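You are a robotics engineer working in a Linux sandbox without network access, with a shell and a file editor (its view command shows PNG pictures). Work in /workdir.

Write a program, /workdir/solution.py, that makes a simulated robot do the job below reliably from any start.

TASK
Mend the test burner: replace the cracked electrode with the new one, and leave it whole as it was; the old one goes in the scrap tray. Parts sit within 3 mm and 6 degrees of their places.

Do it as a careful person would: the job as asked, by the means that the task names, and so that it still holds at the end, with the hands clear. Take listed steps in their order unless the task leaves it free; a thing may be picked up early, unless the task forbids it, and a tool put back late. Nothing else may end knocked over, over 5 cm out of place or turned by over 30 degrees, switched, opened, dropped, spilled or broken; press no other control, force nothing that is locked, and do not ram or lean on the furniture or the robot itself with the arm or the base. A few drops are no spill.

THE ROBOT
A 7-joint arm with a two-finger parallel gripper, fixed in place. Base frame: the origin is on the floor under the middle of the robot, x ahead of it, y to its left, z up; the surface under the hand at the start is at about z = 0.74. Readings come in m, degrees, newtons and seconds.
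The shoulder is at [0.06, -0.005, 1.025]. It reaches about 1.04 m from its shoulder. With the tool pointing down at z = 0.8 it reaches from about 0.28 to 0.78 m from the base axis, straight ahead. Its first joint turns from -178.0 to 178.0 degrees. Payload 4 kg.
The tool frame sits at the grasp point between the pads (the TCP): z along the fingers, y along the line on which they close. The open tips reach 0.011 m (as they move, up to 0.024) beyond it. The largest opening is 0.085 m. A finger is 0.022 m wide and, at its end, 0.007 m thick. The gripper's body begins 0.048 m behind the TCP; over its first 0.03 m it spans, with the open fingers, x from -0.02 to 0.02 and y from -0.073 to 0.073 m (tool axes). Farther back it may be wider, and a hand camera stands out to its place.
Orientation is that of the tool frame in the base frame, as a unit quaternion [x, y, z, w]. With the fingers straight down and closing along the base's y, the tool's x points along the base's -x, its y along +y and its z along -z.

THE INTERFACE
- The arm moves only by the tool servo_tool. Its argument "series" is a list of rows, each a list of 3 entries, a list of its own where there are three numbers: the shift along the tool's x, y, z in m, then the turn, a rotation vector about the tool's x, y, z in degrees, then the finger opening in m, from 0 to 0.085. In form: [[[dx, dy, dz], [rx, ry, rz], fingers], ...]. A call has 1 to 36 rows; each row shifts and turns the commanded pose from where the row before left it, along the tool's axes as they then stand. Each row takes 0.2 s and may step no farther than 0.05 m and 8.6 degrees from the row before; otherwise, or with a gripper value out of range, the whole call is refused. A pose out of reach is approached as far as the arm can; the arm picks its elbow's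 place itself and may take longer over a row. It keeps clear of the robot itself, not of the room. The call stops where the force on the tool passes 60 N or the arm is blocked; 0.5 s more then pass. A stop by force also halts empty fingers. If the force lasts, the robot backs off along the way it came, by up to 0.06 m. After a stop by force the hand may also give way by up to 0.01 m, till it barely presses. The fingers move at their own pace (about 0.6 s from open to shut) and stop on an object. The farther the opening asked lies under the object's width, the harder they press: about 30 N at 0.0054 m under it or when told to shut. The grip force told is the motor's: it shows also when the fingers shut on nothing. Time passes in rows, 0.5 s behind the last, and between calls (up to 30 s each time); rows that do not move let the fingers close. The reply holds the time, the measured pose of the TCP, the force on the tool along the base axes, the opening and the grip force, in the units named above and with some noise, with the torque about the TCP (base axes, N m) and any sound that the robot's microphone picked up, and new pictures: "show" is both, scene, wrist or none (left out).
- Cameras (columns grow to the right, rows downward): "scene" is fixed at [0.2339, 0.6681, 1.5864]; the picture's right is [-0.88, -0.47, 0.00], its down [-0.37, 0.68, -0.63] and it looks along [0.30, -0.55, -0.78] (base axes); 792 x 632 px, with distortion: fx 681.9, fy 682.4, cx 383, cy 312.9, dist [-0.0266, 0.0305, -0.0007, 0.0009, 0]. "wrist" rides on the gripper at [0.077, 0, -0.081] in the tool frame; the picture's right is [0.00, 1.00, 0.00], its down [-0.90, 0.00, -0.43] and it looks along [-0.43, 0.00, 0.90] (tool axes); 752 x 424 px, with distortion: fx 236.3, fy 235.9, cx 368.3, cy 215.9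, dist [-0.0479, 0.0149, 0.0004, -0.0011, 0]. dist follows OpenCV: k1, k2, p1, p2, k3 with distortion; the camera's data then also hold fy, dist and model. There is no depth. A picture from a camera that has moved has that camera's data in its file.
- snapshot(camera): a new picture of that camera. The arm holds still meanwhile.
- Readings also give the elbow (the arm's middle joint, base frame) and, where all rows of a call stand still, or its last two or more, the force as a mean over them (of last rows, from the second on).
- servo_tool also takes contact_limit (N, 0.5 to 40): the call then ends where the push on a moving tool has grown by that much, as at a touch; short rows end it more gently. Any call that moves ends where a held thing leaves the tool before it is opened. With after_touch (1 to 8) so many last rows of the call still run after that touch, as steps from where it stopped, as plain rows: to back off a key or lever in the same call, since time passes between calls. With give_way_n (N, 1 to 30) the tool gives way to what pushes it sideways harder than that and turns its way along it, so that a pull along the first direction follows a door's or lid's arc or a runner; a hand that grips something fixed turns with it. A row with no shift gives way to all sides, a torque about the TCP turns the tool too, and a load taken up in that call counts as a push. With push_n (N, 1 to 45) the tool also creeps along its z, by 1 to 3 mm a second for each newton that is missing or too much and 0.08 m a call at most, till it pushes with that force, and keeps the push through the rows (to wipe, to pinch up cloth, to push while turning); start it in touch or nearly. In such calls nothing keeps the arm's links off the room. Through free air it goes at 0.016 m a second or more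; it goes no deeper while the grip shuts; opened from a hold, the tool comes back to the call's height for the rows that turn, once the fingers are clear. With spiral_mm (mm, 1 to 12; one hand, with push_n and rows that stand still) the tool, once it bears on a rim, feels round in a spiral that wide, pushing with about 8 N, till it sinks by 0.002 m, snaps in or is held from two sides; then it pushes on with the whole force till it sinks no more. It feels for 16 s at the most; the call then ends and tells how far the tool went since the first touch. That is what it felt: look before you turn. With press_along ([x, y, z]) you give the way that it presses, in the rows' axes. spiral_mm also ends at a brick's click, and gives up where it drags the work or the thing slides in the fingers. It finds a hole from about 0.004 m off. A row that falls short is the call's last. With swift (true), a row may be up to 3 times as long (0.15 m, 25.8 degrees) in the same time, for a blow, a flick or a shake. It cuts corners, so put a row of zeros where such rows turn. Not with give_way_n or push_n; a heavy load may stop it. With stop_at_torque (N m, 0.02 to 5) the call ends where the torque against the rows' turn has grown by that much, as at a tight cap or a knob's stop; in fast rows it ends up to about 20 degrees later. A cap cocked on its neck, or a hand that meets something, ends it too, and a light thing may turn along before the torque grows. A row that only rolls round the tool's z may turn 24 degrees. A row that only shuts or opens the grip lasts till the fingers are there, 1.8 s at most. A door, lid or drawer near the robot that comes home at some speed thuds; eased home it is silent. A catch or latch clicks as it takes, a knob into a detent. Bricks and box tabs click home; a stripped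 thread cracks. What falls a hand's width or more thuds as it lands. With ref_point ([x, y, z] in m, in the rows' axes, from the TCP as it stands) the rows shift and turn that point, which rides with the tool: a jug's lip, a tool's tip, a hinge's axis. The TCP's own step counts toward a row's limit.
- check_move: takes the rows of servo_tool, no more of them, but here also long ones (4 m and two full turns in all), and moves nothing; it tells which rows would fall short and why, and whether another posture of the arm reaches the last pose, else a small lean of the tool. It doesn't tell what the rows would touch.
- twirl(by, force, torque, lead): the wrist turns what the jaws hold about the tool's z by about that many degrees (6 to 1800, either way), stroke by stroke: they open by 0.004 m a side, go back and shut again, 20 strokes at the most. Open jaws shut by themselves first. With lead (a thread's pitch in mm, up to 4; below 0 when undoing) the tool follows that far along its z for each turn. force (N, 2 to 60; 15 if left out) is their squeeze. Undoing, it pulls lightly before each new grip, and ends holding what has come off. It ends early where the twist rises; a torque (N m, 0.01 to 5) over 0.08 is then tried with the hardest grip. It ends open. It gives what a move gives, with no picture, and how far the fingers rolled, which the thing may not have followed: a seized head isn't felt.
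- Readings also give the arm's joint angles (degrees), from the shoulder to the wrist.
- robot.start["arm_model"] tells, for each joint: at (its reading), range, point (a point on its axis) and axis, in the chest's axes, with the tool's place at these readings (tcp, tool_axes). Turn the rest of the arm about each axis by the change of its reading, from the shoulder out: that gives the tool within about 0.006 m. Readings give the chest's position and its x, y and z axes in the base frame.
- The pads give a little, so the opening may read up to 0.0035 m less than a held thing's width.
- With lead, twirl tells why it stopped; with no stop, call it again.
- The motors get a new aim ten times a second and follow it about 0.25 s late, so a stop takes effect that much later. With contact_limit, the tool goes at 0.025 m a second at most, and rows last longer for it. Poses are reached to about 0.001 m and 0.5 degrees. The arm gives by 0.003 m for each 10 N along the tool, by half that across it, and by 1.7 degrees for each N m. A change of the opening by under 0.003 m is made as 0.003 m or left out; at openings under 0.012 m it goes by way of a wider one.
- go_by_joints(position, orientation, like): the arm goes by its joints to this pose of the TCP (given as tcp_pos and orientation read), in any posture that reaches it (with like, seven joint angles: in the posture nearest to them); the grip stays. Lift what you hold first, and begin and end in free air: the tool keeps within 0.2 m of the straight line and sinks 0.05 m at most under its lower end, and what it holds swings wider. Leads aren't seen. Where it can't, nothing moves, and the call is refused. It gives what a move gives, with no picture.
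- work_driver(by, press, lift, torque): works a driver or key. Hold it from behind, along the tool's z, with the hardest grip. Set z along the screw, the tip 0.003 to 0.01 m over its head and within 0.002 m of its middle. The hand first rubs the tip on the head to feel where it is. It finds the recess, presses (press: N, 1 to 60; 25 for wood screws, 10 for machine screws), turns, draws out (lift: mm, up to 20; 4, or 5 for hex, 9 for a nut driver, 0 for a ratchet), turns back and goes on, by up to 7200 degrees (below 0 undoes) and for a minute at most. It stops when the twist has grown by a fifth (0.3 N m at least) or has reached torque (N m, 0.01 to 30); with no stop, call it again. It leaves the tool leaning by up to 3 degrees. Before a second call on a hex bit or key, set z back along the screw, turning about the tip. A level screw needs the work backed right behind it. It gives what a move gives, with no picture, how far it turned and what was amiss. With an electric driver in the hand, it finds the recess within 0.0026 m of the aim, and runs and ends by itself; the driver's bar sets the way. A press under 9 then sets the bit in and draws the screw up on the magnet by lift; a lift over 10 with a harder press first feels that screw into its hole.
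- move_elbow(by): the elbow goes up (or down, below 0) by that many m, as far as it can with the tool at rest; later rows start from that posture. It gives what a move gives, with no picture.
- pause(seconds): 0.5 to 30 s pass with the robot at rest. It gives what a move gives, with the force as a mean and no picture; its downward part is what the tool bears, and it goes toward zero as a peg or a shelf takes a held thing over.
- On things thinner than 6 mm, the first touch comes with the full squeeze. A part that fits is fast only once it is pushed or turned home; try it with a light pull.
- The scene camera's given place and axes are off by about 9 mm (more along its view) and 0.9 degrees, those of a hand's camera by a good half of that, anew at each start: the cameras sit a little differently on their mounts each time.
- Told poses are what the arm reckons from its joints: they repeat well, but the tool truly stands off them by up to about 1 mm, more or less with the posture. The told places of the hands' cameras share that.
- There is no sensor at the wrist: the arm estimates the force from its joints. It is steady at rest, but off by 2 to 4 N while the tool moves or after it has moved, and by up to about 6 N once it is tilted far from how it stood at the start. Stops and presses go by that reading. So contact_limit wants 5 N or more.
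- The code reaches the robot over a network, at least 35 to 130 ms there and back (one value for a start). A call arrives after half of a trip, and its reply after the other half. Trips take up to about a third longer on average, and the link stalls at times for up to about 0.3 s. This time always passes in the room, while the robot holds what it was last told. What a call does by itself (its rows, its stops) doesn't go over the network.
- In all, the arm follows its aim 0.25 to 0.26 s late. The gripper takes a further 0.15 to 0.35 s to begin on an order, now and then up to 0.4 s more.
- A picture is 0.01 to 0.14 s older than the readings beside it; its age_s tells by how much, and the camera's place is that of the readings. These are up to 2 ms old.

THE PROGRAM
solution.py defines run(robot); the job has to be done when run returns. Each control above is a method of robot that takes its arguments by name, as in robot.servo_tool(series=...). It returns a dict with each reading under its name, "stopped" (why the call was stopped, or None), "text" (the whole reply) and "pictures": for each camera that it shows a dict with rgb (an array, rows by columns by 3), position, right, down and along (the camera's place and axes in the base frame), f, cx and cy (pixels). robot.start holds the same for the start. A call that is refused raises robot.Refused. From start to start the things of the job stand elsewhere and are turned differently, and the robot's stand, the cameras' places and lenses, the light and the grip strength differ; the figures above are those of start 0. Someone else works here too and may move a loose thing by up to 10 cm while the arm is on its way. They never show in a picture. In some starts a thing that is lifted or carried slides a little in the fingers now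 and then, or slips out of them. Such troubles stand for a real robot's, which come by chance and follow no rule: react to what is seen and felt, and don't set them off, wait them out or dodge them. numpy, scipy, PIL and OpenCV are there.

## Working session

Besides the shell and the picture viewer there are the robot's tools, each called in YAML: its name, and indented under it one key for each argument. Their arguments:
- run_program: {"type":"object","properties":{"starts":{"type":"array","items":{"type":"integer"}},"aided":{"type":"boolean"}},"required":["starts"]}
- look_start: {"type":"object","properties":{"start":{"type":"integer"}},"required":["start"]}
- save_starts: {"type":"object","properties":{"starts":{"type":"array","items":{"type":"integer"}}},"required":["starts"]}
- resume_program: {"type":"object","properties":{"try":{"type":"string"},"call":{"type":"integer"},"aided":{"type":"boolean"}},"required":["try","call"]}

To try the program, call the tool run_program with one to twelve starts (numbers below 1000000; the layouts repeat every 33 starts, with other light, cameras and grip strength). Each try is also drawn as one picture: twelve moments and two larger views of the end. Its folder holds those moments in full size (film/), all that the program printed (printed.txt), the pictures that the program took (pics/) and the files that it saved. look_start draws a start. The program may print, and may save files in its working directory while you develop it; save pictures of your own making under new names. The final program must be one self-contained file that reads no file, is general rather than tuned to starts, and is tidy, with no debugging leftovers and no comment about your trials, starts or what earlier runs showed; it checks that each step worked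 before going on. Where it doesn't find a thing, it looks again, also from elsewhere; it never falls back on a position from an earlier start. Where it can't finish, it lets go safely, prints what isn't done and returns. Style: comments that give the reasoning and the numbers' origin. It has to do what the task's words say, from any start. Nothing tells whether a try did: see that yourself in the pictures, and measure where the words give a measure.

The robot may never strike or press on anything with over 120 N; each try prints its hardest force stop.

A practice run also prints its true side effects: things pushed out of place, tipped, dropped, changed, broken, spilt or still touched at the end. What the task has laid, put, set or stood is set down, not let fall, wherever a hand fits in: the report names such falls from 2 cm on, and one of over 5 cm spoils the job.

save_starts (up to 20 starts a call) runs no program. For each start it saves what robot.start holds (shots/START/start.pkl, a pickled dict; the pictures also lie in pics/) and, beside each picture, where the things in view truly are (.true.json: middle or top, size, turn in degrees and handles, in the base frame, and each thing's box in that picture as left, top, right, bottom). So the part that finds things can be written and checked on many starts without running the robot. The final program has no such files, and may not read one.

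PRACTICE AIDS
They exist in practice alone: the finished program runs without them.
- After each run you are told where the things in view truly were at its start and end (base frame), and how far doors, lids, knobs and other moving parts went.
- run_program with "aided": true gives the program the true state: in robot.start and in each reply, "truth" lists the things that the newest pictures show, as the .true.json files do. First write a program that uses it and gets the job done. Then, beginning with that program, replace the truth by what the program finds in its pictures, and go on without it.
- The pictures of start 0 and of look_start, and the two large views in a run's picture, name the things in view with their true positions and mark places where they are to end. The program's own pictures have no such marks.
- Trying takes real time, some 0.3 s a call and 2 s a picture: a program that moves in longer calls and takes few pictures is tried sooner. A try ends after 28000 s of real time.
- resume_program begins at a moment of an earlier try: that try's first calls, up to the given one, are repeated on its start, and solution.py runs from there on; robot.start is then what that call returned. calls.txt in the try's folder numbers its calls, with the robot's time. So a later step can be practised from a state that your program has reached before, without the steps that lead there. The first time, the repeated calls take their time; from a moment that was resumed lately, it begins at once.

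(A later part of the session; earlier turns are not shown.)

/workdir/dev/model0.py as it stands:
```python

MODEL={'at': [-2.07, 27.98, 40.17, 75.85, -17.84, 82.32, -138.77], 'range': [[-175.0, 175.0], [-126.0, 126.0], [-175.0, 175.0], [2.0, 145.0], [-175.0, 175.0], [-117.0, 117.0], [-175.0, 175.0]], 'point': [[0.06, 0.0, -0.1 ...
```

```bash
cd /workdir/dev; cat p6_job.py
```

```text
# ----------------------------------------------------------------------------
# The job
# ----------------------------------------------------------------------------
FINGER_ROOM = 0.014  # how much wider than a part the fingers open
LEANING_ROOM = 0.12  # a hand that leans by 60 degrees passes over the parts from this far on
TOUCH = 10  # N; the force reading is off by up to 4 N in motion and 6 N when tilted


def grasps(part):
    """Tool poses in the part's frame, each with a cost for being less than the best."""
    yaws, leans = np.arange(0, 360, part.sides), np.arange(-180, 180, 5)
    turns = np.array([pose(part.waist, tool_axes(yaw, lean)) for yaw in yaws for lean in leans])
    # At yaw 0 the camera is on the side of the crown's notch, which it needs to see.
    blind = 3 * ramp(np.abs(wrapped(np.repeat(yaws, len(leans)))), 50, 125) * bool(part.mark)
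    poses, costs = [], []
    for aside, share in itertools.product((0, 4, -4, 7.5, -7.5, 9, -9), (1, 0.7, 0.45, 0.25)):
        poses.append(turns @ pose((aside * MM, 0, share * part.depth - tip_reach(part.width))))
        costs.append(blind + abs(aside) / 4 + 3 * (1 - share))
    return np.concatenate(poses), np.concatenate(costs)


def way_up(tool):
    """The steepest way up that runs along the pads."""
    return unit(UP - tool[2, 1] * tool[:3, 1])


class Job(Cell):
    def __init__(self, robot):
        super().__init__(robot)
        self.order = [self.new, self.crown, self.cap, self.support]
        self.doubted = None  # a thing that may not be where it is believed to be
        self.lay = np.eye(3)  # the axes of the part in work, as it lay before it was picked
        self.surveyed = self.scrapped = False

    # -- what is to be done ---------------------------------------------------
    def is_seated(self, part):
        """Within 2.3 mm and 4.5 degrees: more than the seats' play, less than the task allows."""
        if part.T is None or part is self.held:
            return False
        off = inverse(self.seat(part)) @ part.T
        yaw = wrapped(yaw_of(off), part.period) if part.period else 0
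        place = apply(off, part.middle) - part.middle
        return (np.hypot(*place[:2]) < 2.3 * MM and -4 * MM < place[2] < 2 * MM
                and tilt_of(off) < 4.5 and abs(yaw) < 4.5)

    def is_parked(self, part):
        return (tilt_of(part.T) < 8 and self.is_on_bench(part)
                and part.clearance(self.others(part)) > 8 * MM)

    def is_in_tray(self, part):
        return np.all(np.abs(apply(inverse(self.tray.T), part.centre())) < (0.046, 0.066, 0.035))

    def next_step(self):
        """The part to move and its goals, in the order of the leaflet's steps.

        A crown that has fallen goes by way of the bench, where its notch shows.
        """
        self.scrapped = self.scrapped or self.is_in_tray(self.old)
        missing = list(itertools.dropwhile(self.is_seated, self.order))
        for part in missing[::-1]:
            if (part is not missing[0] or part.mark) and not self.is_parked(part):
                return part, self.on_bench
        if not self.scrapped:
            return self.old, self.in_tray
        return (missing[0], self.on_seat) if missing else (None, None)

    def work(self):
        """Do step after step; after a setback, look afresh and go on from what is found."""
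        set_back = False
        for _ in range(30):  # the job takes 8 steps if nothing goes amiss
            try:
                if set_back:
                    self.free_hand()
                    set_back = False
                if not self.surveyed:
                    self.survey()
                    self.surveyed = True
                if self.doubted:
                    self.locate(self.doubted)
                    self.doubted = None
                part, goals = self.next_step()
                if part is None:
                    return
                self.transfer(part, goals)
            except Lost:
                raise
            except Setback as reason:
                print(f"Trying again: {reason}.")
                set_back = True
        raise Setback("too many steps went amiss")

    def left_undone(self):
        undone = [] if self.scrapped else ["the cracked electrode is not in the scrap tray"]
        return undone + [f"the {part.name} is not on the burner"
                         for part in self.order if not self.is_seated(part)]

    # -- goals: lists of a cost and a pose of the part --------------------------
    def on_seat(self, part):
        """Of the turns that fit, the one that it had is preferred."""
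        seat = self.seat(part)
        if part is self.crown:
            # The notch goes to where the electrode stands within its play.
            x, y, _ = apply(inverse(seat), self.new.centre())
            seat = seat @ level(0, 0, 0, np.degrees(np.arctan2(-y, -x)))
        return [(0.0 if yaw == 0 or part is self.new else 1.0, seat @ level(0, 0, 0, yaw))
                for yaw in range(0, 360, part.period or 15)]

    def in_tray(self, part):
        """Standing or lying, as it is."""
        floor = self.tray.solids[0].high[2]
        rests = [part.resting(turn("z", yaw) @ self.lay) for yaw in range(0, 360, 20)]
        return [(np.hypot(x, y) / 0.04, shifted(rest, apply(self.tray.T, (x, y, floor))))
                for x, y in itertools.product((0, -0.022, 0.022), (0, -0.04, 0.04))
                for rest in rests]

    def bare_place(self, part, wanted=0.03):
        """Bare mat near by, well within reach, with the wanted room round the part for the hand.

        What can roll is not carried toward the bench's edge.
        """
        places = grid(self.burner.T[:3, 3], 0.35, 0.01)
        room = self.not_bare.query(places[:, :2])[0]
        for other in self.others(part):
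            room = np.minimum(room, cKDTree(apply(other.T, other.wireframe)[:, :2])
                              .query(places[:, :2])[0] - 0.02 * (other is self.new))
        room -= max(np.hypot(*part.wireframe[:, :2].T).max(), 0.035)
        far = np.hypot(*(places - self.arm.shoulder)[:, :2].T)
        worth = (np.minimum(room, wanted) - 0.1 * np.hypot(*(places - part.centre())[:, :2].T)
                 - np.maximum(np.abs(far - 0.5) - 0.15, 0)
                 + np.minimum(self.from_edge(places), 0.2) * (-0.05 if part is self.support else 0.2))
        worth[(room < 0.012) | (self.from_edge(places) < 0.07)] = -np.inf
        if worth.max() == -np.inf:
            raise Setback("no bare place on the bench")
        return places[worth.argmax()]

    def on_bench(self, part):
        place = self.bare_place(part)
        return [(0.0, level(*place, yaw_of(part.T) + yaw)) for yaw in range(0, 360, 15)]

    def laid_handy(self, part):
        """As it lies, but with room round it, and turned so that the hand can best stand it up."""
        place, now, goals = self.bare_place(part, LEANING_ROOM), part.T, []
        standing = [(0.0, level(*place, yaw)) for yaw in range(0, 360, 15)]
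        for axes in turned(360, 30):
            part.T = shifted(part.resting(axes @ self.lay), place)
            goals.append((min(self.plan(part, standing)[0], 20), part.T))
        part.T = now
        return goals

    def turned_over(self, part):
        """Half way to upright, as the hand can turn it no farther.

        The support then lies on its side.  The others lean so far that they tip
        onto their foot: the cap's middle passes over its rim's edge at 85 degrees.
        """
        place, spins = self.bare_place(part, LEANING_ROOM), turned(360, part.sides)
        return [((tilt - 60) / 3, shifted(part.resting(axes @ spin), place))
                for tilt in ([88] if part is self.support else [80, 75, 70, 60])
                for axes in turned(360, 30, tilt) for spin in spins]

    # -- planning -------------------------------------------------------------
    def posture_cost(self, tools):
        """Best are fingers that point down, close on the level and are well within reach.

        The pose 40 mm higher has to be within reach too.
        """
        raised = tools.copy()
        raised[..., 2, 3] += 0.04
        strain = np.maximum(self.arm.strain(tools), self.arm.strain(raised))
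        lean = np.degrees(np.arccos(np.clip(-tools[..., 2, 2], -1, 1)))
        roll = np.degrees(np.arcsin(np.clip(np.abs(tools[..., 2, 1]), 0, 1)))
        cost = 2 * ramp(strain, 0.6, 1) ** 2 + lean / 30 + roll / 5
        return np.where((strain < 1) & (lean < 75) & (roll < 25), cost, np.inf)

    def crowding_cost(self, hand, tool, part, grasp):
        """Under 1 mm of clearance will not do; from 4 mm on more is of no use.

        Once the part is held, the fingers may as well be the first to touch down.
        """
        up, least = way_up(tool), 4 * MM
        for rise in (1.5 * MM if self.held else 0, 0.03):
            hand.T = shifted(tool, rise * up)
            least = hand.clearance(self.others(part), self.bench, least, MM)
            if least <= MM:
                return np.inf
        for rise in (0.01, 0.02, 0.035) if self.held else (0, 0.01, 0.02, 0.035):
            hand.T = part.T @ grasp @ pose(rise * up @ tool[:3, :3])
            if hand.clearance([part], most=MM) < (0 if self.held else MM):
                return np.inf
        return 0.35 * (4 - least / MM) ** 2

    def best_goal(self, part, hand, grasp, goals, start):
        """The cost and the pose of the best goal for this grasp."""
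        tools = np.array([T for _, T in goals]) @ grasp
        turning = 1 - tools[:, :3, 1] @ start[:3, 1]
        costs = np.array([cost for cost, _ in goals]) + self.posture_cost(tools) + 0.3 * turning
        best = (np.inf, None)
        for k in np.argsort(costs):
            if costs[k] >= best[0]:
                break
            total = costs[k] + self.crowding_cost(hand, tools[k], part, grasp)
            if total < best[0]:
                best = (total, goals[k][1])
        return best

    def swept_hand(self, part):
        """All that the fingers pass through in gripping the part, but for the last 2 mm."""
        return make_hand(None, part.width + 0.004, FINGER_ROOM - 0.004, whole=True)

    def plan(self, part, goals):
        """The cost and the pose, in the part's frame, of the best grasp for one of the goals."""
        hand = self.swept_hand(part)
        poses, costs = grasps(part)
        costs = costs + self.posture_cost(part.T @ poses)
        poses, costs = poses[costs < np.inf], costs[costs < np.inf]
        bounds = costs + np.min([cost + self.posture_cost(T @ poses) for cost, T in goals], axis=0)
        best = (np.inf, None)
        for k in np.argsort(bounds):
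            if bounds[k] >= best[0] - 0.3:
                break
            tool = part.T @ poses[k]
            total = costs[k] + self.crowding_cost(hand, tool, part, poses[k])
            if total + bounds[k] - costs[k] < best[0]:
                total += self.best_goal(part, hand, poses[k], goals, tool)[0]
                if total < best[0]:
                    best = (total, poses[k])
        return best

    # -- picking and placing --------------------------------------------------
    def transfer(self, part, goals):
        """Take the part to its goal, or to where it can be gripped better."""
        self.doubted, self.lay = part, part.T[:3, :3]
        ways = [goals, self.turned_over if part.upside_down else self.on_bench, self.laid_handy]
        for goals, hold in itertools.product(ways, part.holds[::-1 if part.upside_down else 1]):
            part.width, part.waist, part.depth = hold
            _, grasp = self.plan(part, goals(part))
            if grasp is not None:
                break
        else:
            raise Setback(f"no way to grip the {part.name}")
        self.pick(part, grasp)
        self.place(part, goals)
        if goals != self.turned_over:
            self.inspect(part)
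            self.doubted = None

    def confirm(self, part, within):
        """Measure a resting part afresh; it may have been moved meanwhile."""
        before, view = part.T, self.look()
        self.keep_track(view)
        spin = 6 if part.period or tilt_of(before) > 5 else 0
        score = measure(part, [view], self.others(part), ON_A_TOP[:5] + (spin,))
        if score < 0.4 or np.linalg.norm(part.centre() - apply(before, part.middle)) > within:
            raise Setback(f"the {part.name} is not where it was")

    def pick(self, part, grasp):
        arm = self.arm
        opening = part.width + FINGER_ROOM
        tool = part.T @ grasp
        tips = apply(tool, [(x, 0, tip_reach(opening)) for x in (-0.011, 0.011)])[:, 2].min()
        up = way_up(tool)
        over = (part.heights().max() - tips + 0.008) * up
        self.travel(shifted(tool, over + 0.03 * up), opening)
        self.confirm(part, 4 * MM)
        arm.move(shifted(part.T @ grasp, over), step=0.015)
        self.confirm(part, 2.5 * MM)
        tool = part.T @ grasp
        arm.move(shifted(tool, over), step=0.005)
        if arm.move(tool, step=0.004, touch=TOUCH) and arm.tool[2, 3] > tool[2, 3] + 1.5 * MM:
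            raise Setback(f"the fingers met something on the way to the {part.name}")
        arm.grip(0.0)
        if not self.grips(part):
            raise Setback(f"the fingers did not close on the {part.name}")
        self.held, self.in_hand = part, inverse(arm.tool) @ part.T
        # The pads have centred it between them.
        self.in_hand[1, 3] -= apply(self.in_hand, part.waist)[1]
        self.watch_grip(self.look(), (1.5, 0.3, 0.3, 0.3, 0.7, 3), slides=[0])
        rise = 0.008 if self.is_on_bench(part) else part.entry + 0.005
        arm.move(shifted(arm.aim, rise * UP), step=0.004)

    def grips(self, part):
        """The pads give by up to 3.5 mm."""
        return -3.5 * MM < self.arm.gap - part.width < 2 * MM

    def watch_grip(self, view, spreads=(0.7, 0.3, 0.7, 0.5, 1.5, 2), slides=(0, 3, 6, 9)):
        """Measure how the part sits in the fingers; it may have slid down by some mm.

        An electrode is all but hidden between the pads, and is left to the touch.
        """
        part, tool = self.held, view.hand.T
        if not self.grips(part):
            raise Setback(f"the {part.name} has left the fingers")
        if part in self.electrodes:
            return
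        frame, tries = tool @ pose((0, 0, tip_reach(part.width) - part.depth)), []
        for slide in slides:
            part.T = shifted(tool @ self.in_hand, -slide * MM * way_up(tool))
            score = measure(part, [view], [], spreads, frame)
            tries.append((score - 0.1 * (slide > 0), part.T))
        part.T = best_first(tries)[0][1]
        self.in_hand = inverse(tool) @ part.T

    def place(self, part, goals):
        """Look from over the goal before going down: the tray or a neighbour may have moved."""
        arm, hand = self.arm, self.swept_hand(part)
        hover = {self.on_seat: part.entry + 0.011, self.in_tray: 0.04}.get(goals, 0.011)
        self.watch_grip(self.look())
        for _ in range(3):
            _, goal = self.best_goal(part, hand, inverse(self.in_hand), goals(part), arm.aim)
            if goal is None:
                raise Setback(f"the {part.name} cannot be set down as it is held")
            self.travel(shifted(goal @ inverse(self.in_hand), hover * UP))
            view = self.look()
            self.watch_grip(view)
            if not self.keep_track(view, self.tray if goals == self.in_tray else None):
                break
        else:
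            raise Setback(f"the place for the {part.name} is not to be trusted")
        if goals == self.on_seat:
            self.feel_in(part, self.sight_seat(view) @ goal)
        else:
            self.lower(part, goal, 0.005)
        self.release(part, goal[2, 3], goals == self.turned_over)

    def sight_seat(self, view):
        """How the burner stands off its known pose, as seen from this posture of the arm."""
        known = self.burner.T
        score = measure(self.burner, [view], self.others(self.burner) + [self.held],
                        (1.5, 1.5, 0.5, 0.1, 0.1, 0.4))
        seen, self.burner.T = self.burner.T, known
        return seen @ inverse(known) if score > 0.5 else np.eye(4)

    def lower(self, part, goal, over):
        """Lower the part from this far over the goal till it bears; returns how high that is."""
        arm, tool = self.arm, goal @ inverse(self.in_hand)
        arm.move(shifted(tool, over * UP), step=0.004)
        arm.move(shifted(tool, -0.006 * UP), step=0.0015, touch=TOUCH)
        if not self.grips(part):
            raise Setback(f"the {part.name} has left the fingers")
        return arm.tool[2, 3] - tool[2, 3]

    def feel_in(self, part, goal):
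        """Try the seat, and if the part bears on a rim, try again a little to each side.

        The wrist camera tells least along its own view, which slants along the tool's x.
        """
        arm, over = self.arm, part.entry + 0.005
        across = unit(arm.aim[:3, 1] * [1, 1, 0])
        for x, y in [(0, 0), (1, 0), (-1, 0), (0, 1), (0, -1), (2, 0), (-2, 0),
                     (1, 1), (-1, -1), (1, -1), (-1, 1), (3, 0), (-3, 0)]:
            aside = 1.1 * MM * (x * np.cross(across, UP) + y * across)
            height = self.lower(part, shifted(goal, aside), over)
            if height < part.slack:
                return
            arm.move(shifted(arm.aim, (over + 0.003 - height) * UP), step=0.004)
            self.watch_grip(self.look())
        raise Setback(f"the {part.name} did not go down into its place")

    def release(self, part, height, tipping):
        """A part that tips comes down on the fingers, which then draw back instead of up."""
        arm = self.arm
        part.T = at_height(arm.tool @ self.in_hand, height)
        for room in (0.4 * MM, 3.5 * MM, FINGER_ROOM):  # opened in one go, a pad may take it along
            arm.grip(part.width + room)
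        self.held = None
        far = max(part.heights().max() - arm.aim[2, 3], 0) + 0.045
        away = -arm.aim[:3, 2] if tipping else way_up(arm.aim)
        arm.move(shifted(arm.aim, far * away), step=0.008)

    def inspect(self, part):
        """See from two sides where the part has come to rest, and that nothing under it moved."""
        views = [self.look()]
        side = wrapped(lean_and_yaw(self.arm.aim[:3, :3])[1] - self.arm.bearing(part.centre()) - 180)
        height = self.arm.aim[2, 3] - self.bench
        views.append(self.look_from(part.centre(), 180 + side - 90 * np.sign(side + 1e-6), height))
        # Height shows mostly in apparent size, which tells little of a thin part.
        spreads = (3, 3, min(2, part.width / MM / 20), 2, 2, 4 if part.period else 0)
        if measure(part, views, self.others(part), spreads) < 0.45:
            raise Setback(f"the {part.name} is not where it was set down")
        if part.mark and self.is_parked(part):
            self.read_mark(part, views)
        if self.is_seated(part):
            for under in self.order[1:self.order.index(part)]:
                if measure(under, views, self.others(under), (1, 1, 0.5, 1, 1, 0)) < 0.45:
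                    self.doubted = under
                    raise Setback(f"the {under.name} has left its place")
        self.keep_track(views[-1])

    def free_hand(self):
        """After a setback: set down what is still held, and draw the hand up."""
        arm, part = self.arm, self.held
        if part and self.grips(part):
            try:
                self.place(part, self.on_bench)
                return
            except Setback:
                if self.grips(part):
                    arm.move(shifted(arm.aim, -0.2 * UP), step=0.003, touch=TOUCH)
        if part:
            part.T, self.doubted = arm.tool @ self.in_hand, part
        self.held = None
        if arm.opening == 0:
            arm.grip(min(arm.gap + FINGER_ROOM, WIDEST))
        arm.move(shifted(arm.aim, max(self.bench + VIEWING_HEIGHT - arm.aim[2, 3], 0) * UP),
                 step=0.01)


def run(robot):
    job = Job(robot)
    try:
        job.work()
        print("The burner is whole again with the new electrode; the old one is in the scrap tray.")
    except Setback as reason:
        print(f"Stopped, since {reason}. Not done: {'; '.join(job.left_undone())}.")
    with contextlib.suppress(Setback):
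        job.free_hand()
```

```bash
cd /workdir/dev; cat p1_geometry.py p2_arm.py
```

```text
import contextlib
import itertools
from functools import cached_property

import cv2
import numpy as np
from scipy.ndimage import maximum_filter1d
from scipy.spatial import ConvexHull, cKDTree
from scipy.spatial.transform import Rotation

# ----------------------------------------------------------------------------
# Poses and solids.  Lengths are in metres, poses are 4x4 matrices.
# ----------------------------------------------------------------------------
MM = 1e-3
UP = np.array([0.0, 0.0, 1.0])


def pose(place=(0, 0, 0), axes=None):
    T = np.eye(4)
    T[:3, 3] = place
    if axes is not None:
        T[:3, :3] = axes
    return T


def turn(axis, degrees):
    return Rotation.from_euler(axis, degrees, degrees=True).as_matrix()


def level(x, y, z, yaw=0.0):
    return pose((x, y, z), turn("z", yaw))


def inverse(T):
    return pose(-T[:3, :3].T @ T[:3, 3], T[:3, :3].T)


def apply(T, points):
    return np.asarray(points, float) @ T[:3, :3].T + T[:3, 3]


def shifted(T, by):
    return pose(T[:3, 3] + by, T[:3, :3])


def at_height(T, z):
    return pose((T[0, 3], T[1, 3], z), T[:3, :3])


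def twist(v):
    """The pose made of the shift v[:3] and the rotation vector v[3:]."""
    return pose(v[:3], Rotation.from_rotvec(v[3:]).as_matrix())


def untwist(T):
    return np.r_[T[:3, 3], Rotation.from_matrix(T[:3, :3]).as_rotvec()]


def yaw_of(T):
    return np.degrees(np.arctan2(T[1, 0], T[0, 0]))


def tilt_of(T):
    return np.degrees(np.arccos(np.clip(T[2, 2], -1, 1)))


def wrapped(angle, period=360.0):
    return (angle + period / 2) % period - period / 2


def dot(a, b):
    return (a * b).sum(-1)


def unit(v):
    return v / np.maximum(np.linalg.norm(v, axis=-1, keepdims=True), 1e-12)


def line_samples(a, b, count):
    share = (np.arange(count)[:, None] + 0.5) / count
    return a + share * (b - a), 0 * share + (b - a) / np.sqrt((b - a) @ (b - a))


def slab(start, step, low, high):
    """The range of t for which start + t * step lies between low and high."""
    step = np.where(np.abs(step) < 1e-12, 1e-12, step)
    a, b = (low - start) / step, (high - start) / step
    return np.minimum(a, b), np.maximum(a, b)


class Tube:
    """An upright cylinder, with a bore if it has one; sizes are given in mm.

    show names the edges worth measuring: t(op), b(ottom), s(ides), and the
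    bore's m(outh) and f(loor).
    """

    def __init__(self, x, y, radius, z0, z1, bore=0.0, show="tbsm"):
        self.centre = np.array([x, y]) * MM
        self.radius, self.bore = radius * MM, bore * MM
        self.z0, self.z1 = z0 * MM, z1 * MM
        self.show = show

    def edges(self, eye, spacing, show):
        """Points on the edges seen from eye, with the edges' directions."""
        found = []
        for name, radius, z in (("t", self.radius, self.z1), ("b", self.radius, self.z0),
                                ("m", self.bore, self.z1), ("f", self.bore, self.z0)):
            if name in show and radius > 0:
                count = max(12, int(2 * np.pi * radius / spacing))
                a = np.arange(count) * 2 * np.pi / count
                c, s = np.cos(a), np.sin(a)
                found.append((np.c_[self.centre + radius * np.c_[c, s], np.full(count, z)],
                              np.c_[-s, c, 0 * a]))
        to_eye = eye[:2] - self.centre
        if "s" in show and np.linalg.norm(to_eye) > self.radius:
            half = np.arccos(self.radius / np.linalg.norm(to_eye))
            for a in np.arctan2(to_eye[1], to_eye[0]) + np.array([-half, half]):
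                xy = self.centre + self.radius * np.array([np.cos(a), np.sin(a)])
                found.append(line_samples(np.r_[xy, self.z0], np.r_[xy, self.z1],
                                          max(2, int((self.z1 - self.z0) / spacing))))
        return found

    def _across(self, start, step, radius):
        p, d = start[:, :2] - self.centre, step[:, :2]
        a = np.maximum((d * d).sum(1), 1e-14)
        middle = -(p * d).sum(1) / a
        square = middle ** 2 - ((p * p).sum(1) - radius ** 2) / a
        half = np.where(square > 0, np.sqrt(np.abs(square)), -1e3)
        return middle - half, middle + half

    def blocks(self, start, step, skin):
        """Which of the segments pass through the solid, shrunk by skin."""
        a0, a1 = self._across(start, step, self.radius - skin)
        b0, b1 = slab(start[:, 2], step[:, 2], self.z0 + skin, self.z1 - skin)
        t0, t1 = np.maximum(np.maximum(a0, b0), 0), np.minimum(np.minimum(a1, b1), 1)
        hit = t0 < t1
        if self.bore:
            c0, c1 = self._across(start, step, self.bore + skin)
            hit &= (t0 < c0) | (t1 > c1)
        return hit

    def distance(self, points):
        """Signed distance to the solid."""
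        r = np.linalg.norm(points[:, :2] - self.centre, axis=1)
        d = np.c_[np.maximum(r - self.radius, self.bore - r if self.bore else -1),
                  np.maximum(self.z0 - points[:, 2], points[:, 2] - self.z1)]
        return np.linalg.norm(np.maximum(d, 0), axis=1) + np.minimum(d.max(1), 0)

    def outline(self):
        """Points whose convex hull is the solid."""
        a = np.arange(16) * np.pi / 8
        ring = self.centre + self.radius * np.c_[np.cos(a), np.sin(a)]
        return np.vstack([np.c_[ring, np.full(16, z)] for z in (self.z0, self.z1)])

    def core(self):
        """Points well inside the solid."""
        ring = (self.radius + self.bore) / 2 * np.array([(1, 0), (0, 1), (-1, 0), (0, -1)])
        return [np.r_[xy, (self.z0 + self.z1) / 2]
                for xy in (self.centre + ring if self.bore else [self.centre])]


class Box:
    """A box given by its ranges in mm along axes that may be turned.

    show names the edges worth measuring: t(op), b(ottom) and s(ides).
    """

    def __init__(self, xs, ys, zs, axes=np.eye(3), show="tbs"):
        self.low, self.high = np.sort(np.array([xs, ys, zs], float) * MM, axis=1).T
        self.axes, self.show = axes, show

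    def outline(self):
        ring = [(0, 0), (1, 0), (1, 1), (0, 1)]
        pick = np.array([(i, j, k) for k in (0, 1) for i, j in ring])
        return (self.low + pick * (self.high - self.low)) @ self.axes.T

    def core(self):
        return [self.outline().mean(0)]

    def edges(self, eye, spacing, show):
        c = self.outline()
        pairs = {"b": [(i, (i + 1) % 4) for i in range(4)],
                 "t": [(4 + i, 4 + (i + 1) % 4) for i in range(4)],
                 "s": [(i, i + 4) for i in range(4)]}
        return [line_samples(c[i], c[j], max(1, int(np.linalg.norm(c[i] - c[j]) / spacing)))
                for name in pairs if name in show for i, j in pairs[name]]

    def blocks(self, start, step, skin):
        t0, t1 = slab(start @ self.axes, step @ self.axes, self.low + skin, self.high - skin)
        return np.maximum(t0.max(1), 0) < np.minimum(t1.min(1), 1)

    def distance(self, points):
        p = points @ self.axes
        d = np.maximum(self.low - p, p - self.high)
        return np.linalg.norm(np.maximum(d, 0), axis=1) + np.minimum(d.max(1), 0)


class Body:
    """Solids and further straight edges (pairs of points in mm) at a pose."""

    def __init__(self, solids, T=None, lines=()):
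        self.solids, self.T = solids, T
        self.lines = np.array(lines, float) * MM

    def edges(self, eye, spacing, show=None):
        """Points on the edges and the edges' directions, in the base frame."""
        eye = apply(inverse(self.T), eye)
        upside_down = str.maketrans("tbmf", "btfm") if self.T[2, 2] < 0 else {}
        found = [edge for solid in self.solids
                 for edge in solid.edges(eye, spacing, show or solid.show.translate(upside_down))]
        found += [line_samples(a, b, max(2, int(np.linalg.norm(b - a) / spacing)))
                  for a, b in self.lines]
        points, directions = (np.vstack(column) for column in zip(*found))
        return apply(self.T, points), directions @ self.T[:3, :3].T

    def rim(self, eye, spacing, width):
        """The silhouette: points, directions, and steps of this width to its inside."""
        points, directions = self.edges(eye, spacing, "tbsmf")
        rays = unit(points - eye)
        across = width * unit(np.cross(directions, rays))
        left, right = (self.hides(points + side * across + 0.5 * rays, eye, 0) for side in (1, -1))
        keep = left != right
        return points[keep], directions[keep], np.where(left[:, None], across, -across)[keep]

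    def hides(self, points, eye, skin):
        back = inverse(self.T)
        start = apply(back, points)
        step = apply(back, eye) - start
        return np.any([solid.blocks(start, step, skin) for solid in self.solids], axis=0)

    def distance(self, points):
        local = apply(inverse(self.T), points)
        return np.min([solid.distance(local) for solid in self.solids], axis=0)

    @cached_property
    def wireframe(self):
        """Points 4 mm apart on all edges, in the body's own frame."""
        return np.vstack([points for solid in self.solids for eye in np.eye(3)[:2]
                          for points, _ in solid.edges(eye, 4 * MM, "tbs" if eye[0] else "s")])

    def clearance(self, others, floor=-np.inf, most=0.03, enough=0.0):
        """The least distance to the floor and the other bodies, between enough and most."""
        mine = apply(self.T, self.wireframe)
        least = min(most, mine[:, 2].min() - floor)
        for other in others:
            if least <= enough:
                break
            theirs = apply(other.T, other.wireframe)
            for body, own, points in ((self, mine, theirs), (other, theirs, mine)):
                near = np.all((points > own.min(0) - most) & (points < own.max(0) + most), 1)
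                if near.any():
                    least = body.distance(points[near]).min(initial=least)
        return least


# ----------------------------------------------------------------------------
# The arm
# ----------------------------------------------------------------------------
FINGERS_DOWN = np.diag([-1.0, 1.0, -1.0])
WIDEST = 0.085


class Setback(Exception):
    """A step did not work out; looking afresh and trying again may help."""


class FellShort(Setback):
    """The arm could not follow a row, as when its elbow has swung toward the robot's mast."""


class Lost(Setback):
    """A thing was looked for everywhere in vain."""


def tip_reach(gap):
    """How far the finger tips lie beyond the TCP.

    Each finger swings on a 57.5 mm link, which gives the data sheet's 11 mm
    when open and 24 mm when shut.
    """
    return np.sqrt(0.0575 ** 2 - (gap / 2 - 0.0055) ** 2) - 0.033


def tool_axes(yaw, lean=0.0):
    """Fingers down at this yaw; a lean above 0 points them to the camera's side."""
    return turn("z", yaw) @ FINGERS_DOWN @ turn("y", lean)


def lean_and_yaw(axes):
    """Split tool axes into a level rotation vector and the yaw made before it."""
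    about = np.cross(-UP, axes[:, 2])
    lean = unit(about) * np.arctan2(np.linalg.norm(about), -axes[2, 2])
    return lean, yaw_of(Rotation.from_rotvec(-lean).as_matrix() @ axes @ FINGERS_DOWN)


class Arm:
    """Absolute moves on top of servo_tool's relative rows.

    Rows chain from the commanded pose, which the robot does not tell, so it is
    tracked here as aim.
    """

    def __init__(self, robot):
        self.robot = robot
        self.opening = WIDEST
        self._read(robot.start)
        self.aim = self.tool.copy()
        model = robot.start["arm_model"]
        chest = pose(robot.start["chest position"], np.array(robot.start["chest axes"]).T)
        joints = apply(chest, model["point"])
        self.shoulder, elbow, wrist = joints[1], joints[3], joints[5]
        self.upper_arm = np.linalg.norm(elbow - self.shoulder)
        self.forearm = np.linalg.norm(wrist - elbow)
        self.hand_length = np.linalg.norm(apply(chest, model["tcp"]) - wrist)

    def _read(self, reply):
        self.reply = reply
        self.tool = pose(reply["tcp_pos"], Rotation.from_quat(reply["orientation"]).as_matrix())
        self.gap = reply["finger_gap"]

    def _call(self, control, **arguments):
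        try:
            self._read(control(**arguments))
        except self.robot.Refused as reason:
            raise Setback(f"the robot refused a move: {reason}") from reason

    def bearing(self, place):
        return np.degrees(np.arctan2(place[1] - self.shoulder[1], place[0] - self.shoulder[0]))

    def upright_posture(self, T):
        """Stretch (share of full), elbow, wrist bend and wrist roll with the elbow on top.

        T may be a whole stack of poses.
        """
        x, y, z, place = np.moveaxis(T[..., :3, :], -1, 0)
        to_wrist = place - self.hand_length * z - self.shoulder
        far = np.linalg.norm(to_wrist, axis=-1, keepdims=True)
        along = (far ** 2 + self.upper_arm ** 2 - self.forearm ** 2) / (2 * far)
        ahead = to_wrist / far
        left = unit(np.cross(UP, ahead))
        rise = np.sqrt(np.maximum(self.upper_arm ** 2 - along ** 2, 0.0))
        elbow = along * ahead + rise * np.cross(ahead, left)
        forearm = unit(to_wrist - elbow)
        bend = np.degrees(np.arccos(np.clip(dot(forearm, z), -1, 1)))
        # The last joint reads 0 where the tool's y lies against the axis of the bend.
        hinge = np.cross(forearm, z)
        hinge *= np.sign(dot(hinge, left))[..., None]
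        roll = np.degrees(np.arctan2(dot(hinge, x), -dot(hinge, y)))
        return far[..., 0] / (self.upper_arm + self.forearm), self.shoulder + elbow, bend, roll

    def strain(self, T):
        """Below 1 for a pose that keeps a margin to every limit of the arm.

        The limits are 117 degrees of bend and 175 of roll; the stretch is
        0.33 with the elbow folded and 1 with it straight.  A bend near 0
        leaves the roll undefined.
        """
        stretch, _, bend, roll = self.upright_posture(T)
        return np.max([abs(stretch - 0.675) / 0.305, abs(bend - 62) / 50, abs(roll) / 160], axis=0)

    def _path(self, start, start_yaw, goal, step):
        """Poses from start to goal, eased at both ends, and the goal's yaw.

        The hand never turns through the side where its last joint ends, which
        is where the camera faces the robot.
        """
        lean0, _ = lean_and_yaw(start[:3, :3])
        lean1, yaw1 = lean_and_yaw(goal[:3, :3])
        middle = self.bearing(goal[:3, 3]) + 180
        if abs(wrapped(yaw1 - start_yaw)) < 20 and abs(start_yaw - middle) < 200:
            middle = start_yaw
        yaw1 = middle + wrapped(yaw1 - middle)
        swing = abs(yaw1 - start_yaw) + np.degrees(np.linalg.norm(lean1 - lean0))
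        rows = max(np.linalg.norm(goal[:3, 3] - start[:3, 3]) / step, swing / 8.0)
        count = int(np.ceil(max(rows, 1e-6)))
        weights = np.r_[0.4, np.ones(count), 0.4] if count > 2 else np.ones(count)
        return [pose(start[:3, 3] + s * (goal[:3, 3] - start[:3, 3]),
                     Rotation.from_rotvec(lean0 + s * (lean1 - lean0)).as_matrix()
                     @ tool_axes(start_yaw + s * (yaw1 - start_yaw)))
                for s in np.cumsum(weights) / weights.sum()], yaw1

    def _yaw(self):
        """The aim's yaw, counted on through full turns as the last joint has made them."""
        near = self.bearing(self.aim[:3, 3]) + 180 + self.reply["joint angles"][6]
        return near + wrapped(lean_and_yaw(self.aim[:3, :3])[1] - near)

    def way(self, goals, step):
        """The poses, one for each row, from the aim through the goals."""
        path, yaw = [self.aim], self._yaw()
        for goal in goals:
            part, yaw = self._path(path[-1], yaw, goal, step)
            path += part
        return path

    def move(self, *goals, step=0.04, opening=None, rest=0, look=False, touch=None):
        """Go through the goals in straight lines; True if a touch ended the move.

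        step is the way per row, rest a number of still rows at the end, and
        touch the rise of force in N that ends the move.
        """
        if opening is not None:
            self.opening = opening
        path = self.way(goals, step)
        path += [path[-1]] * rest
        for first in range(0, len(path) - 1, 36):
            piece = path[first:first + 37]
            steps = [untwist(inverse(a) @ b) for a, b in zip(piece, piece[1:])]
            options = {"contact_limit": touch} if touch else {}
            if look and first + 37 >= len(path):
                options["show"] = "wrist"
            rows = [[s[:3].tolist(), np.degrees(s[3:]).tolist(), self.opening] for s in steps]
            self._call(self.robot.servo_tool, series=rows, **options)
            if self.reply["stopped"]:
                if touch and "as much as was asked" in self.reply["stopped"]:
                    self.aim = self._nearest_on(piece)
                    return True
                self.aim = self.tool.copy()
                raise Setback("the arm was stopped: " + self.reply["stopped"])
            self.aim = piece[-1]
        miss = untwist(inverse(self.aim) @ self.tool)
        off = np.linalg.norm(miss[:3])
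        if goals and not touch:
            if off > 0.012 or np.linalg.norm(miss[3:]) > 0.06:
                self.aim = self.tool.copy()
                raise FellShort("the arm fell short of its goal")
            # Single readings scatter by 0.4 mm about the commanded pose, so a small share
            # of each keeps the aim on it.  A plain miss, as after a touch, is taken whole.
            self.aim = self.aim @ twist(miss if off > 0.0025 else 0.15 * miss)
        return False

    def _nearest_on(self, path):
        """After a touch the robot commands the point of the path that the tool got to."""
        options = []
        for a, b in zip(path, path[1:]):
            way = b[:3, 3] - a[:3, 3]
            share = (self.tool[:3, 3] - a[:3, 3]) @ way / max(way @ way, 1e-12)
            options.append(a @ twist(np.clip(share, 0, 1) * untwist(inverse(a) @ b)))
        return min(options, key=lambda T: np.linalg.norm(T[:3, 3] - self.tool[:3, 3]))

    def grip(self, opening):
        """Five rows cover the fingers' delay of up to 0.75 s and their way."""
        self.move(opening=opening, rest=5)

    def raise_elbow(self, tolerance=0.1):
        """Turning the hand swings the elbow sideways and down, toward the bench."""
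        top = self.upright_posture(self.tool)[1]
        if np.linalg.norm(top - self.reply["elbow"]) > tolerance:
            self._call(self.robot.move_elbow, by=float(max(top[2] - self.reply["elbow"][2], 0.02)))

    def swing_toward(self, place):
        """Turn the whole arm about its first joint.

        In rows the arm picks its elbow's place itself, and gets stuck beside the robot's mast.
        """
        by, pivot = self.bearing(place) - self.bearing(self.aim[:3, 3]), pose(self.shoulder)
        goal = pivot @ level(0, 0, 0, by) @ inverse(pivot) @ self.aim
        first, *rest = self.reply["joint angles"]
        for _ in range(3):  # the search for a way fails now and then; rows are the last resort
            with contextlib.suppress(Setback):
                self._call(self.robot.go_by_joints, position=goal[:3, 3].tolist(),
                           orientation=Rotation.from_matrix(goal[:3, :3]).as_quat().tolist(),
                           like=[float(first + by), *rest])
                self.aim = self.tool.copy() if self.reply["stopped"] else goal
                return
```

```bash
cd /workdir/dev; cat p3_things.py; cat t13.py t8.py
```

```text
# ----------------------------------------------------------------------------
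# The things of the job.  Sizes are in mm, from fits to close wrist pictures.
# Each thing's origin is the middle of its foot.
# ----------------------------------------------------------------------------
BENCH_HEIGHT = 0.74  # as the task gives it; the survey measures it
CORNERS = [(1, 1), (1, -1), (-1, 1), (-1, -1)]


class Thing(Body):
    """A body that can be found in pictures; its pose is None while unknown.

    grain: the step in mm of the search for it.
    cues: pairs of a colour and the solids (None for all) whose silhouette has it.
    rests: the ways it can be turned while it rests on a level top.
    mark: a colour and the points that show it, which tell the thing's yaw.
    rim_only: it is of one colour, so that only its silhouette makes edges.
    period: the turn about its axis after which it looks the same, 0 if it is round.
    """

    def __init__(self, name, solids, grain, cues, rests, mark=None, lines=(), rim_only=False,
                 period=360):
        super().__init__(solids, None, lines)
        self.name, self.grain, self.mark = name, grain * MM, mark
        self.rim_only, self.period = rim_only, period
        self.cues = [(colour, some or solids) for colour, some in cues]
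        self.middle = (self.wireframe.min(0) + self.wireframe.max(0)) / 2
        self.rests = [self.resting(axes) for axes in rests]

    def resting(self, axes):
        """The pose with these axes that has its middle over the origin and lies on z = 0."""
        x, y, _ = axes @ self.middle
        return pose((-x, -y, -(self.wireframe @ axes[2]).min()), axes)

    def centre(self):
        return apply(self.T, self.middle)

    def keep_turn(self, before):
        """Of the turns about its axis that look alike, take the one nearest to that before."""
        if before is not None:
            by = yaw_of(inverse(self.T) @ before)
            self.T = self.T @ level(0, 0, 0, by - (wrapped(by, self.period) if self.period else 0))

    def heights(self):
        return apply(self.T, self.wireframe)[:, 2]


class Part(Thing):
    """A thing that is carried, and that has a seat on the burner.

    seat: its place in the burner's frame; entry: from how high over the seat it can touch.
    slack: if it bears less high than this over the seat, it is in and not on a rim.
    holds: places to grip it, each with its width, its middle (waist) and how far the
        tips best go beyond that (depth).  All but the first are for when it has toppled.
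    sides: the angle between the directions from which it can be gripped.
    """

    def __init__(self, *args, seat, entry, slack, holds, sides, **more):
        super().__init__(*args, **more)
        self.seat = pose(np.multiply(seat, MM))
        self.entry, self.slack, self.sides = entry * MM, slack * MM, sides
        self.holds = [[np.multiply(size, MM) for size in hold] for hold in holds]
        self.width, self.waist, self.depth = self.holds[0]

    @property
    def upside_down(self):
        return tilt_of(self.T) > 120


def turned(period, step, tilt=0.0):
    return [turn("z", yaw) @ turn("y", tilt) for yaw in np.arange(0, period, step)]


EITHER_WAY_UP = [np.eye(3), turn("y", 180)]


def make_burner():
    """The fixed part.  Its x points to the copper gas pipe, away from the electrode."""
    solids = [Box((-68, 68), (-91, 91), (0, 8), show="t"),
              Box((-65.3, 65.3), (-69.3, 69.3), (8, 30), show="t"),
              Box((-67.5, 67.5), (-71.5, 71.5), (8, 27), show=""),
              Tube(0, 0, 40.2, 30, 30.3, show="t"),
              Tube(0, 0, 21, 30, 45.4, 13.6, show="tm"),
              Tube(-31, 0, 9, 30, 45.3, 5, show="tm"),
              Box((67, 108), (-5, 5), (0, 24), show="")]
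    solids += [Tube(63 * a, 83 * b, 6, 8, 8.6, show="t") for a, b in CORNERS]
    solids += [Tube(45 * a, 45 * b, 9.7, 30, 34, 6.2, show="tbmf") for a, b in CORNERS]
    pipe = [(x, y, 20) for x in (78, 84, 90, 96) for y in (-2, 0, 2)]
    return Thing("burner", solids, 5, [("other", None)], turned(1, 1), ("brass", pipe))


def make_whole_burner():
    """The burner with its parts on, as it looks from afar."""
    solids = [Box((-68, 68), (-91, 91), (0, 8)), Box((-66, 66), (-70, 70), (8, 30)),
              Tube(0, 0, 36, 30, 90)]
    cues = [("other", None), ("dark", [Tube(0, 0, 24, 66, 90)])]
    return Thing("burner", solids, 10, cues, turned(180, 15))


def make_tray():
    solids = [Box((-58, 58), (-78, 78), (0, 6))]
    for side in (1, -1):
        solids += [Box((46 * side, 60 * side), (-80, 80), (0, 35)),
                   Box((-60, 60), (66 * side, 80 * side), (0, 35))]
    return Thing("scrap tray", solids, 6, [("red", None)], turned(180, 10), rim_only=True)


def make_board():
    solids = [Box((-28, 28), (-35, 35), (0, 8.4), show="t"),
              Tube(0, 0, 8.1, 8.4, 19.2, 5.15, show="tm")]
    return Thing("spare socket", solids, 4, [("pale", None)], turned(180, 15))


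def make_leaflet(facing):
    """An A3 card that leans back 27 degrees, toward its x, over a flat foot."""
    solids = [Box((-3, 0), (-210, 210), (0, 297), turn("y", 26.8)),
              Box((0, 190), (-200, 200), (0, 2))]
    rests = [turn("z", facing + yaw) for yaw in range(-30, 31, 4)]
    return Thing("leaflet", solids, 12, [("other", None)], rests, rim_only=True)


def make_support():
    """It is gripped by its hub, between the arms.  On its side it is tilted 88 degrees."""
    solids = [Tube(0, 0, 18, 49, 60.5, 10.8)]
    solids += [Box((16, 68.7), (-4, 4), (50, 59), turn("z", 45 + 90 * k)) for k in range(4)]
    solids += [Tube(45 * a, 45 * b, 4.7, 0, 51) for a, b in CORNERS]
    rests = turned(90, 5) + turned(90, 5, 180) + turned(360, 8, 88)
    holds = [(36, (0, 0, 55), 8.5)] + [(9.4, (45 * a, 45 * b, 22), 10) for a, b in CORNERS]
    return Part("pan support", solids, 3, [("dark", None)], rests, rim_only=True, period=90,
                seat=(0, 0, 30), entry=4, slack=2.3, holds=holds, sides=90)


def make_cap():
    """Its glossy wall mirrors the mat, so only its faces have a colour of their own."""
    solids = [Tube(0, 0, 25.3, 5.3, 12.6, show="ts"), Tube(0, 0, 15, 0, 5.3, show="t"),
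              Tube(0, 0, 8, 12.6, 13.8, show="")]
    cues = [("dark", [Tube(0, 0, 25.3, 8.5, 9.5)])]
    holds = [(50.6, (0, 0, 9), 6.5), (50.6, (0, 0, 6.5), 4.5)]
    return Part("cap", solids, 3, cues, EITHER_WAY_UP, period=0,
                seat=(0, 0, 60), entry=5.3, slack=3, holds=holds, sides=15)


def make_crown():
    """It is gripped by its brass ring.  The notch for the electrode is on the side of -x."""
    solids = [Tube(0, 0, 22.8, 20.6, 33.3, 18.9), Tube(0, 0, 38, 17, 20.6, show="tb"),
              Tube(0, 0, 12.8, 0, 17, show="t"), Tube(0, 0, 8.7, 20.6, 25.7, show="t")]
    cues = [("brass", [solids[0], Tube(0, 0, 19, 24.7, 25.7, 8.7)])]
    notch = [(x, y, 19) for x in (-28, -31, -34) for y in (-4, -2, 0, 2, 4)]
    flanks = [((-24.5, y, 20.6), (-37, y, 20.6)) for y in (5.15, -5.15)]
    holds = [(45.6, (0, 0, 29), 6.3), (25.6, (0, 0, 5), 7)]
    return Part("flame crown", solids, 3, cues, EITHER_WAY_UP, ("bench", notch), flanks,
                seat=(0, 0, 32), entry=23, slack=9, holds=holds, sides=10)


def make_electrode(name, colour):
    """Body, collar and stem; lying on its collar and its shoulder, it is tilted 101 degrees."""
    solids = [Tube(0, 0, 4.05, 15, 33.5), Tube(0, 0, 7.6, 12, 15), Tube(0, 0, 3.7, 0, 12),
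              Tube(0, 0, 1, 33.5, 39)]
    rests = turned(1, 1) + turned(360, 15, 101)
    holds = [(8.1, (0, 0, 28), 8), (15.2, (0, 0, 13.5), 6)]
    return Part(name, solids, 2, [(colour, solids[:3])], rests, rim_only=True, period=0,
                seat=(-31, 0, 33), entry=12.3, slack=9, holds=holds, sides=15)


def make_hand(tool, gap, sweep=0.0, whole=False):
    """What the hand fills and hides, from the data sheet and the pictures.

    With sweep it takes in the fingers' way to an opening that much wider, and
    with whole also what lies behind the wrist camera's view.
    """
    inner, outer, tip = gap / 2 / MM, (gap + sweep) / 2 / MM, tip_reach(gap) / MM
    solids = [Box((-22, 22), (-42, 42), (-80, -58))]
    for side in (1, -1):
        solids += [Box((-11, 11), (side * inner, side * (outer + 7)), (tip - 38, tip)),
                   Box((-8, 8), (side * (inner + 6), side * (outer + 15)), (tip - 38, tip - 12)),
                   Box((-18, 18), (side * inner, side * (outer + 30)), (tip - 58, tip - 41)),
                   Box((-20, 20), (0, side * max(outer + 32, 64)), (-80, tip - 58))]
    if whole:
        solids += [Tube(0, 0, 48, -330, -78), Box((45, 103), (-25, 25), (-135, -58)),
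                   Box((-72, 88), (-50, 50), (-180, -100))]
    return Body(solids, tool)


def make_pad_edges(tool, gap):
    """Those edges of the pads that the wrist camera always sees."""
    inner, tip = gap / 2 / MM, tip_reach(gap) / MM
    lines = [((-11, 0.18, -24), (-11, 0.18, -2)), ((-9, 0.18, 0.4), (7, 0.18, 0.4)),
             ((11, 1, -3.2), (11, 5.5, -3.2)), ((11, 6.56, -10), (11, 6.56, -4)),
             ((11, 1.5, -35), (11, 1.5, -4)), ((11, 2, -37.2), (11, 5, -37.2))]
    return Body([], tool, [[(x, side * (inner + y), tip + z) for x, y, z in line]
                           for line in lines for side in (1, -1)])
from t8 import *
import model0
R=load(sys.argv[1]); c=mkcell(R,7); V=[getview(R,i) for i in range(7)]; c.map_bench(V); c=(lambda d:(setattr(d,'extent',c.extent),setattr(d,'not_bare',c.not_bare),d)[-1])(mkcell(R,int(sys.argv[2])))
class Rb: pass
rb=Rb(); rb.start=dict(R[18],arm_model=model0.MODEL); c.arm=Arm(rb); c.order=[c.new,c.crown,c.cap,c.support]
def rep(p,goals):
    t0=time.time(); c.lay=p.T[:3,:3]; G=goals(p); g=c.plan(p,G)[1]
    if g is None: print(p.name,goals.__name__,'None',f'{time.time()-t0:.1f}s'); return
    T=p.T@g; w=apply(inverse(g),p.waist)*1000; _,goal=c.best_goal(p,c.swept_hand(p),g,G,T); E=goal@g
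    print(p.name,goals.__name__,f'{time.time()-t0:.1f}s lean at pick',np.degrees(np.arccos(-T[2,2])).round(),'cam up' if T[2,0]>0 else 'cam down','aside',w[0].round(1),'depth',(tip_reach(p.width)*1000-w[2]).round(1),'goal tilt',tilt_of(goal).round(),'lean',np.degrees(np.arccos(-E[2,2])).round(),'strain',c.arm.strain(T).round(2),c.arm.strain(E).round(2),apply(inverse(c.burner.T),goal[:3,3])*1000)
    return g
if __name__=='__main__':
  for p in (c.cap,):
    for uv in ((0.01,0.132),(-0.05,-0.17)):
        p.T=shifted(p.rests[1],apply(c.burner.T,uv+(0,)))
        rep(p,c.on_bench); rep(p,c.turned_over); p.T=None
from lib import *
def mkcell(R,i):
    c=Job.__new__(Job); th=getthings(R,i); th['cracked electrode']=make_electrode('cracked electrode','brown'); th['cracked electrode'].T=R[i]['poses']['cracked electrode']
    c.burner,c.tray,c.board,c.support,c.cap,c.crown,c.old,c.new,c.leaflet=[th[n] for n in ('burner','scrap tray','spare socket','pan support','cap','flame crown','cracked electrode','new electrode','leaflet')]
    c.held=th.get(R[i]['held']); c.bench=c.burner.T[2,3]
    c.extent=np.array([[1,0,-9.]]); return c
if __name__=='__main__':
  R=load('011')
  for ii in ([25,26],[27,28],[29,30]):
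    c=mkcell(R,ii[0]); V=[getview(R,i) for i in ii]; t=c.crown; t.T=None; t0=time.time()
    ok=c.find(t,V,np.array([.5,.15,.74]),0.2,True)
    print(ok,time.time()-t0); 
    if ok: print(t.centre()*1000,tilt_of(t.T),measure(t,V,c.others(t),ASKEW),t.clearance(c.others(t),c.bench,.01,-.01))
```

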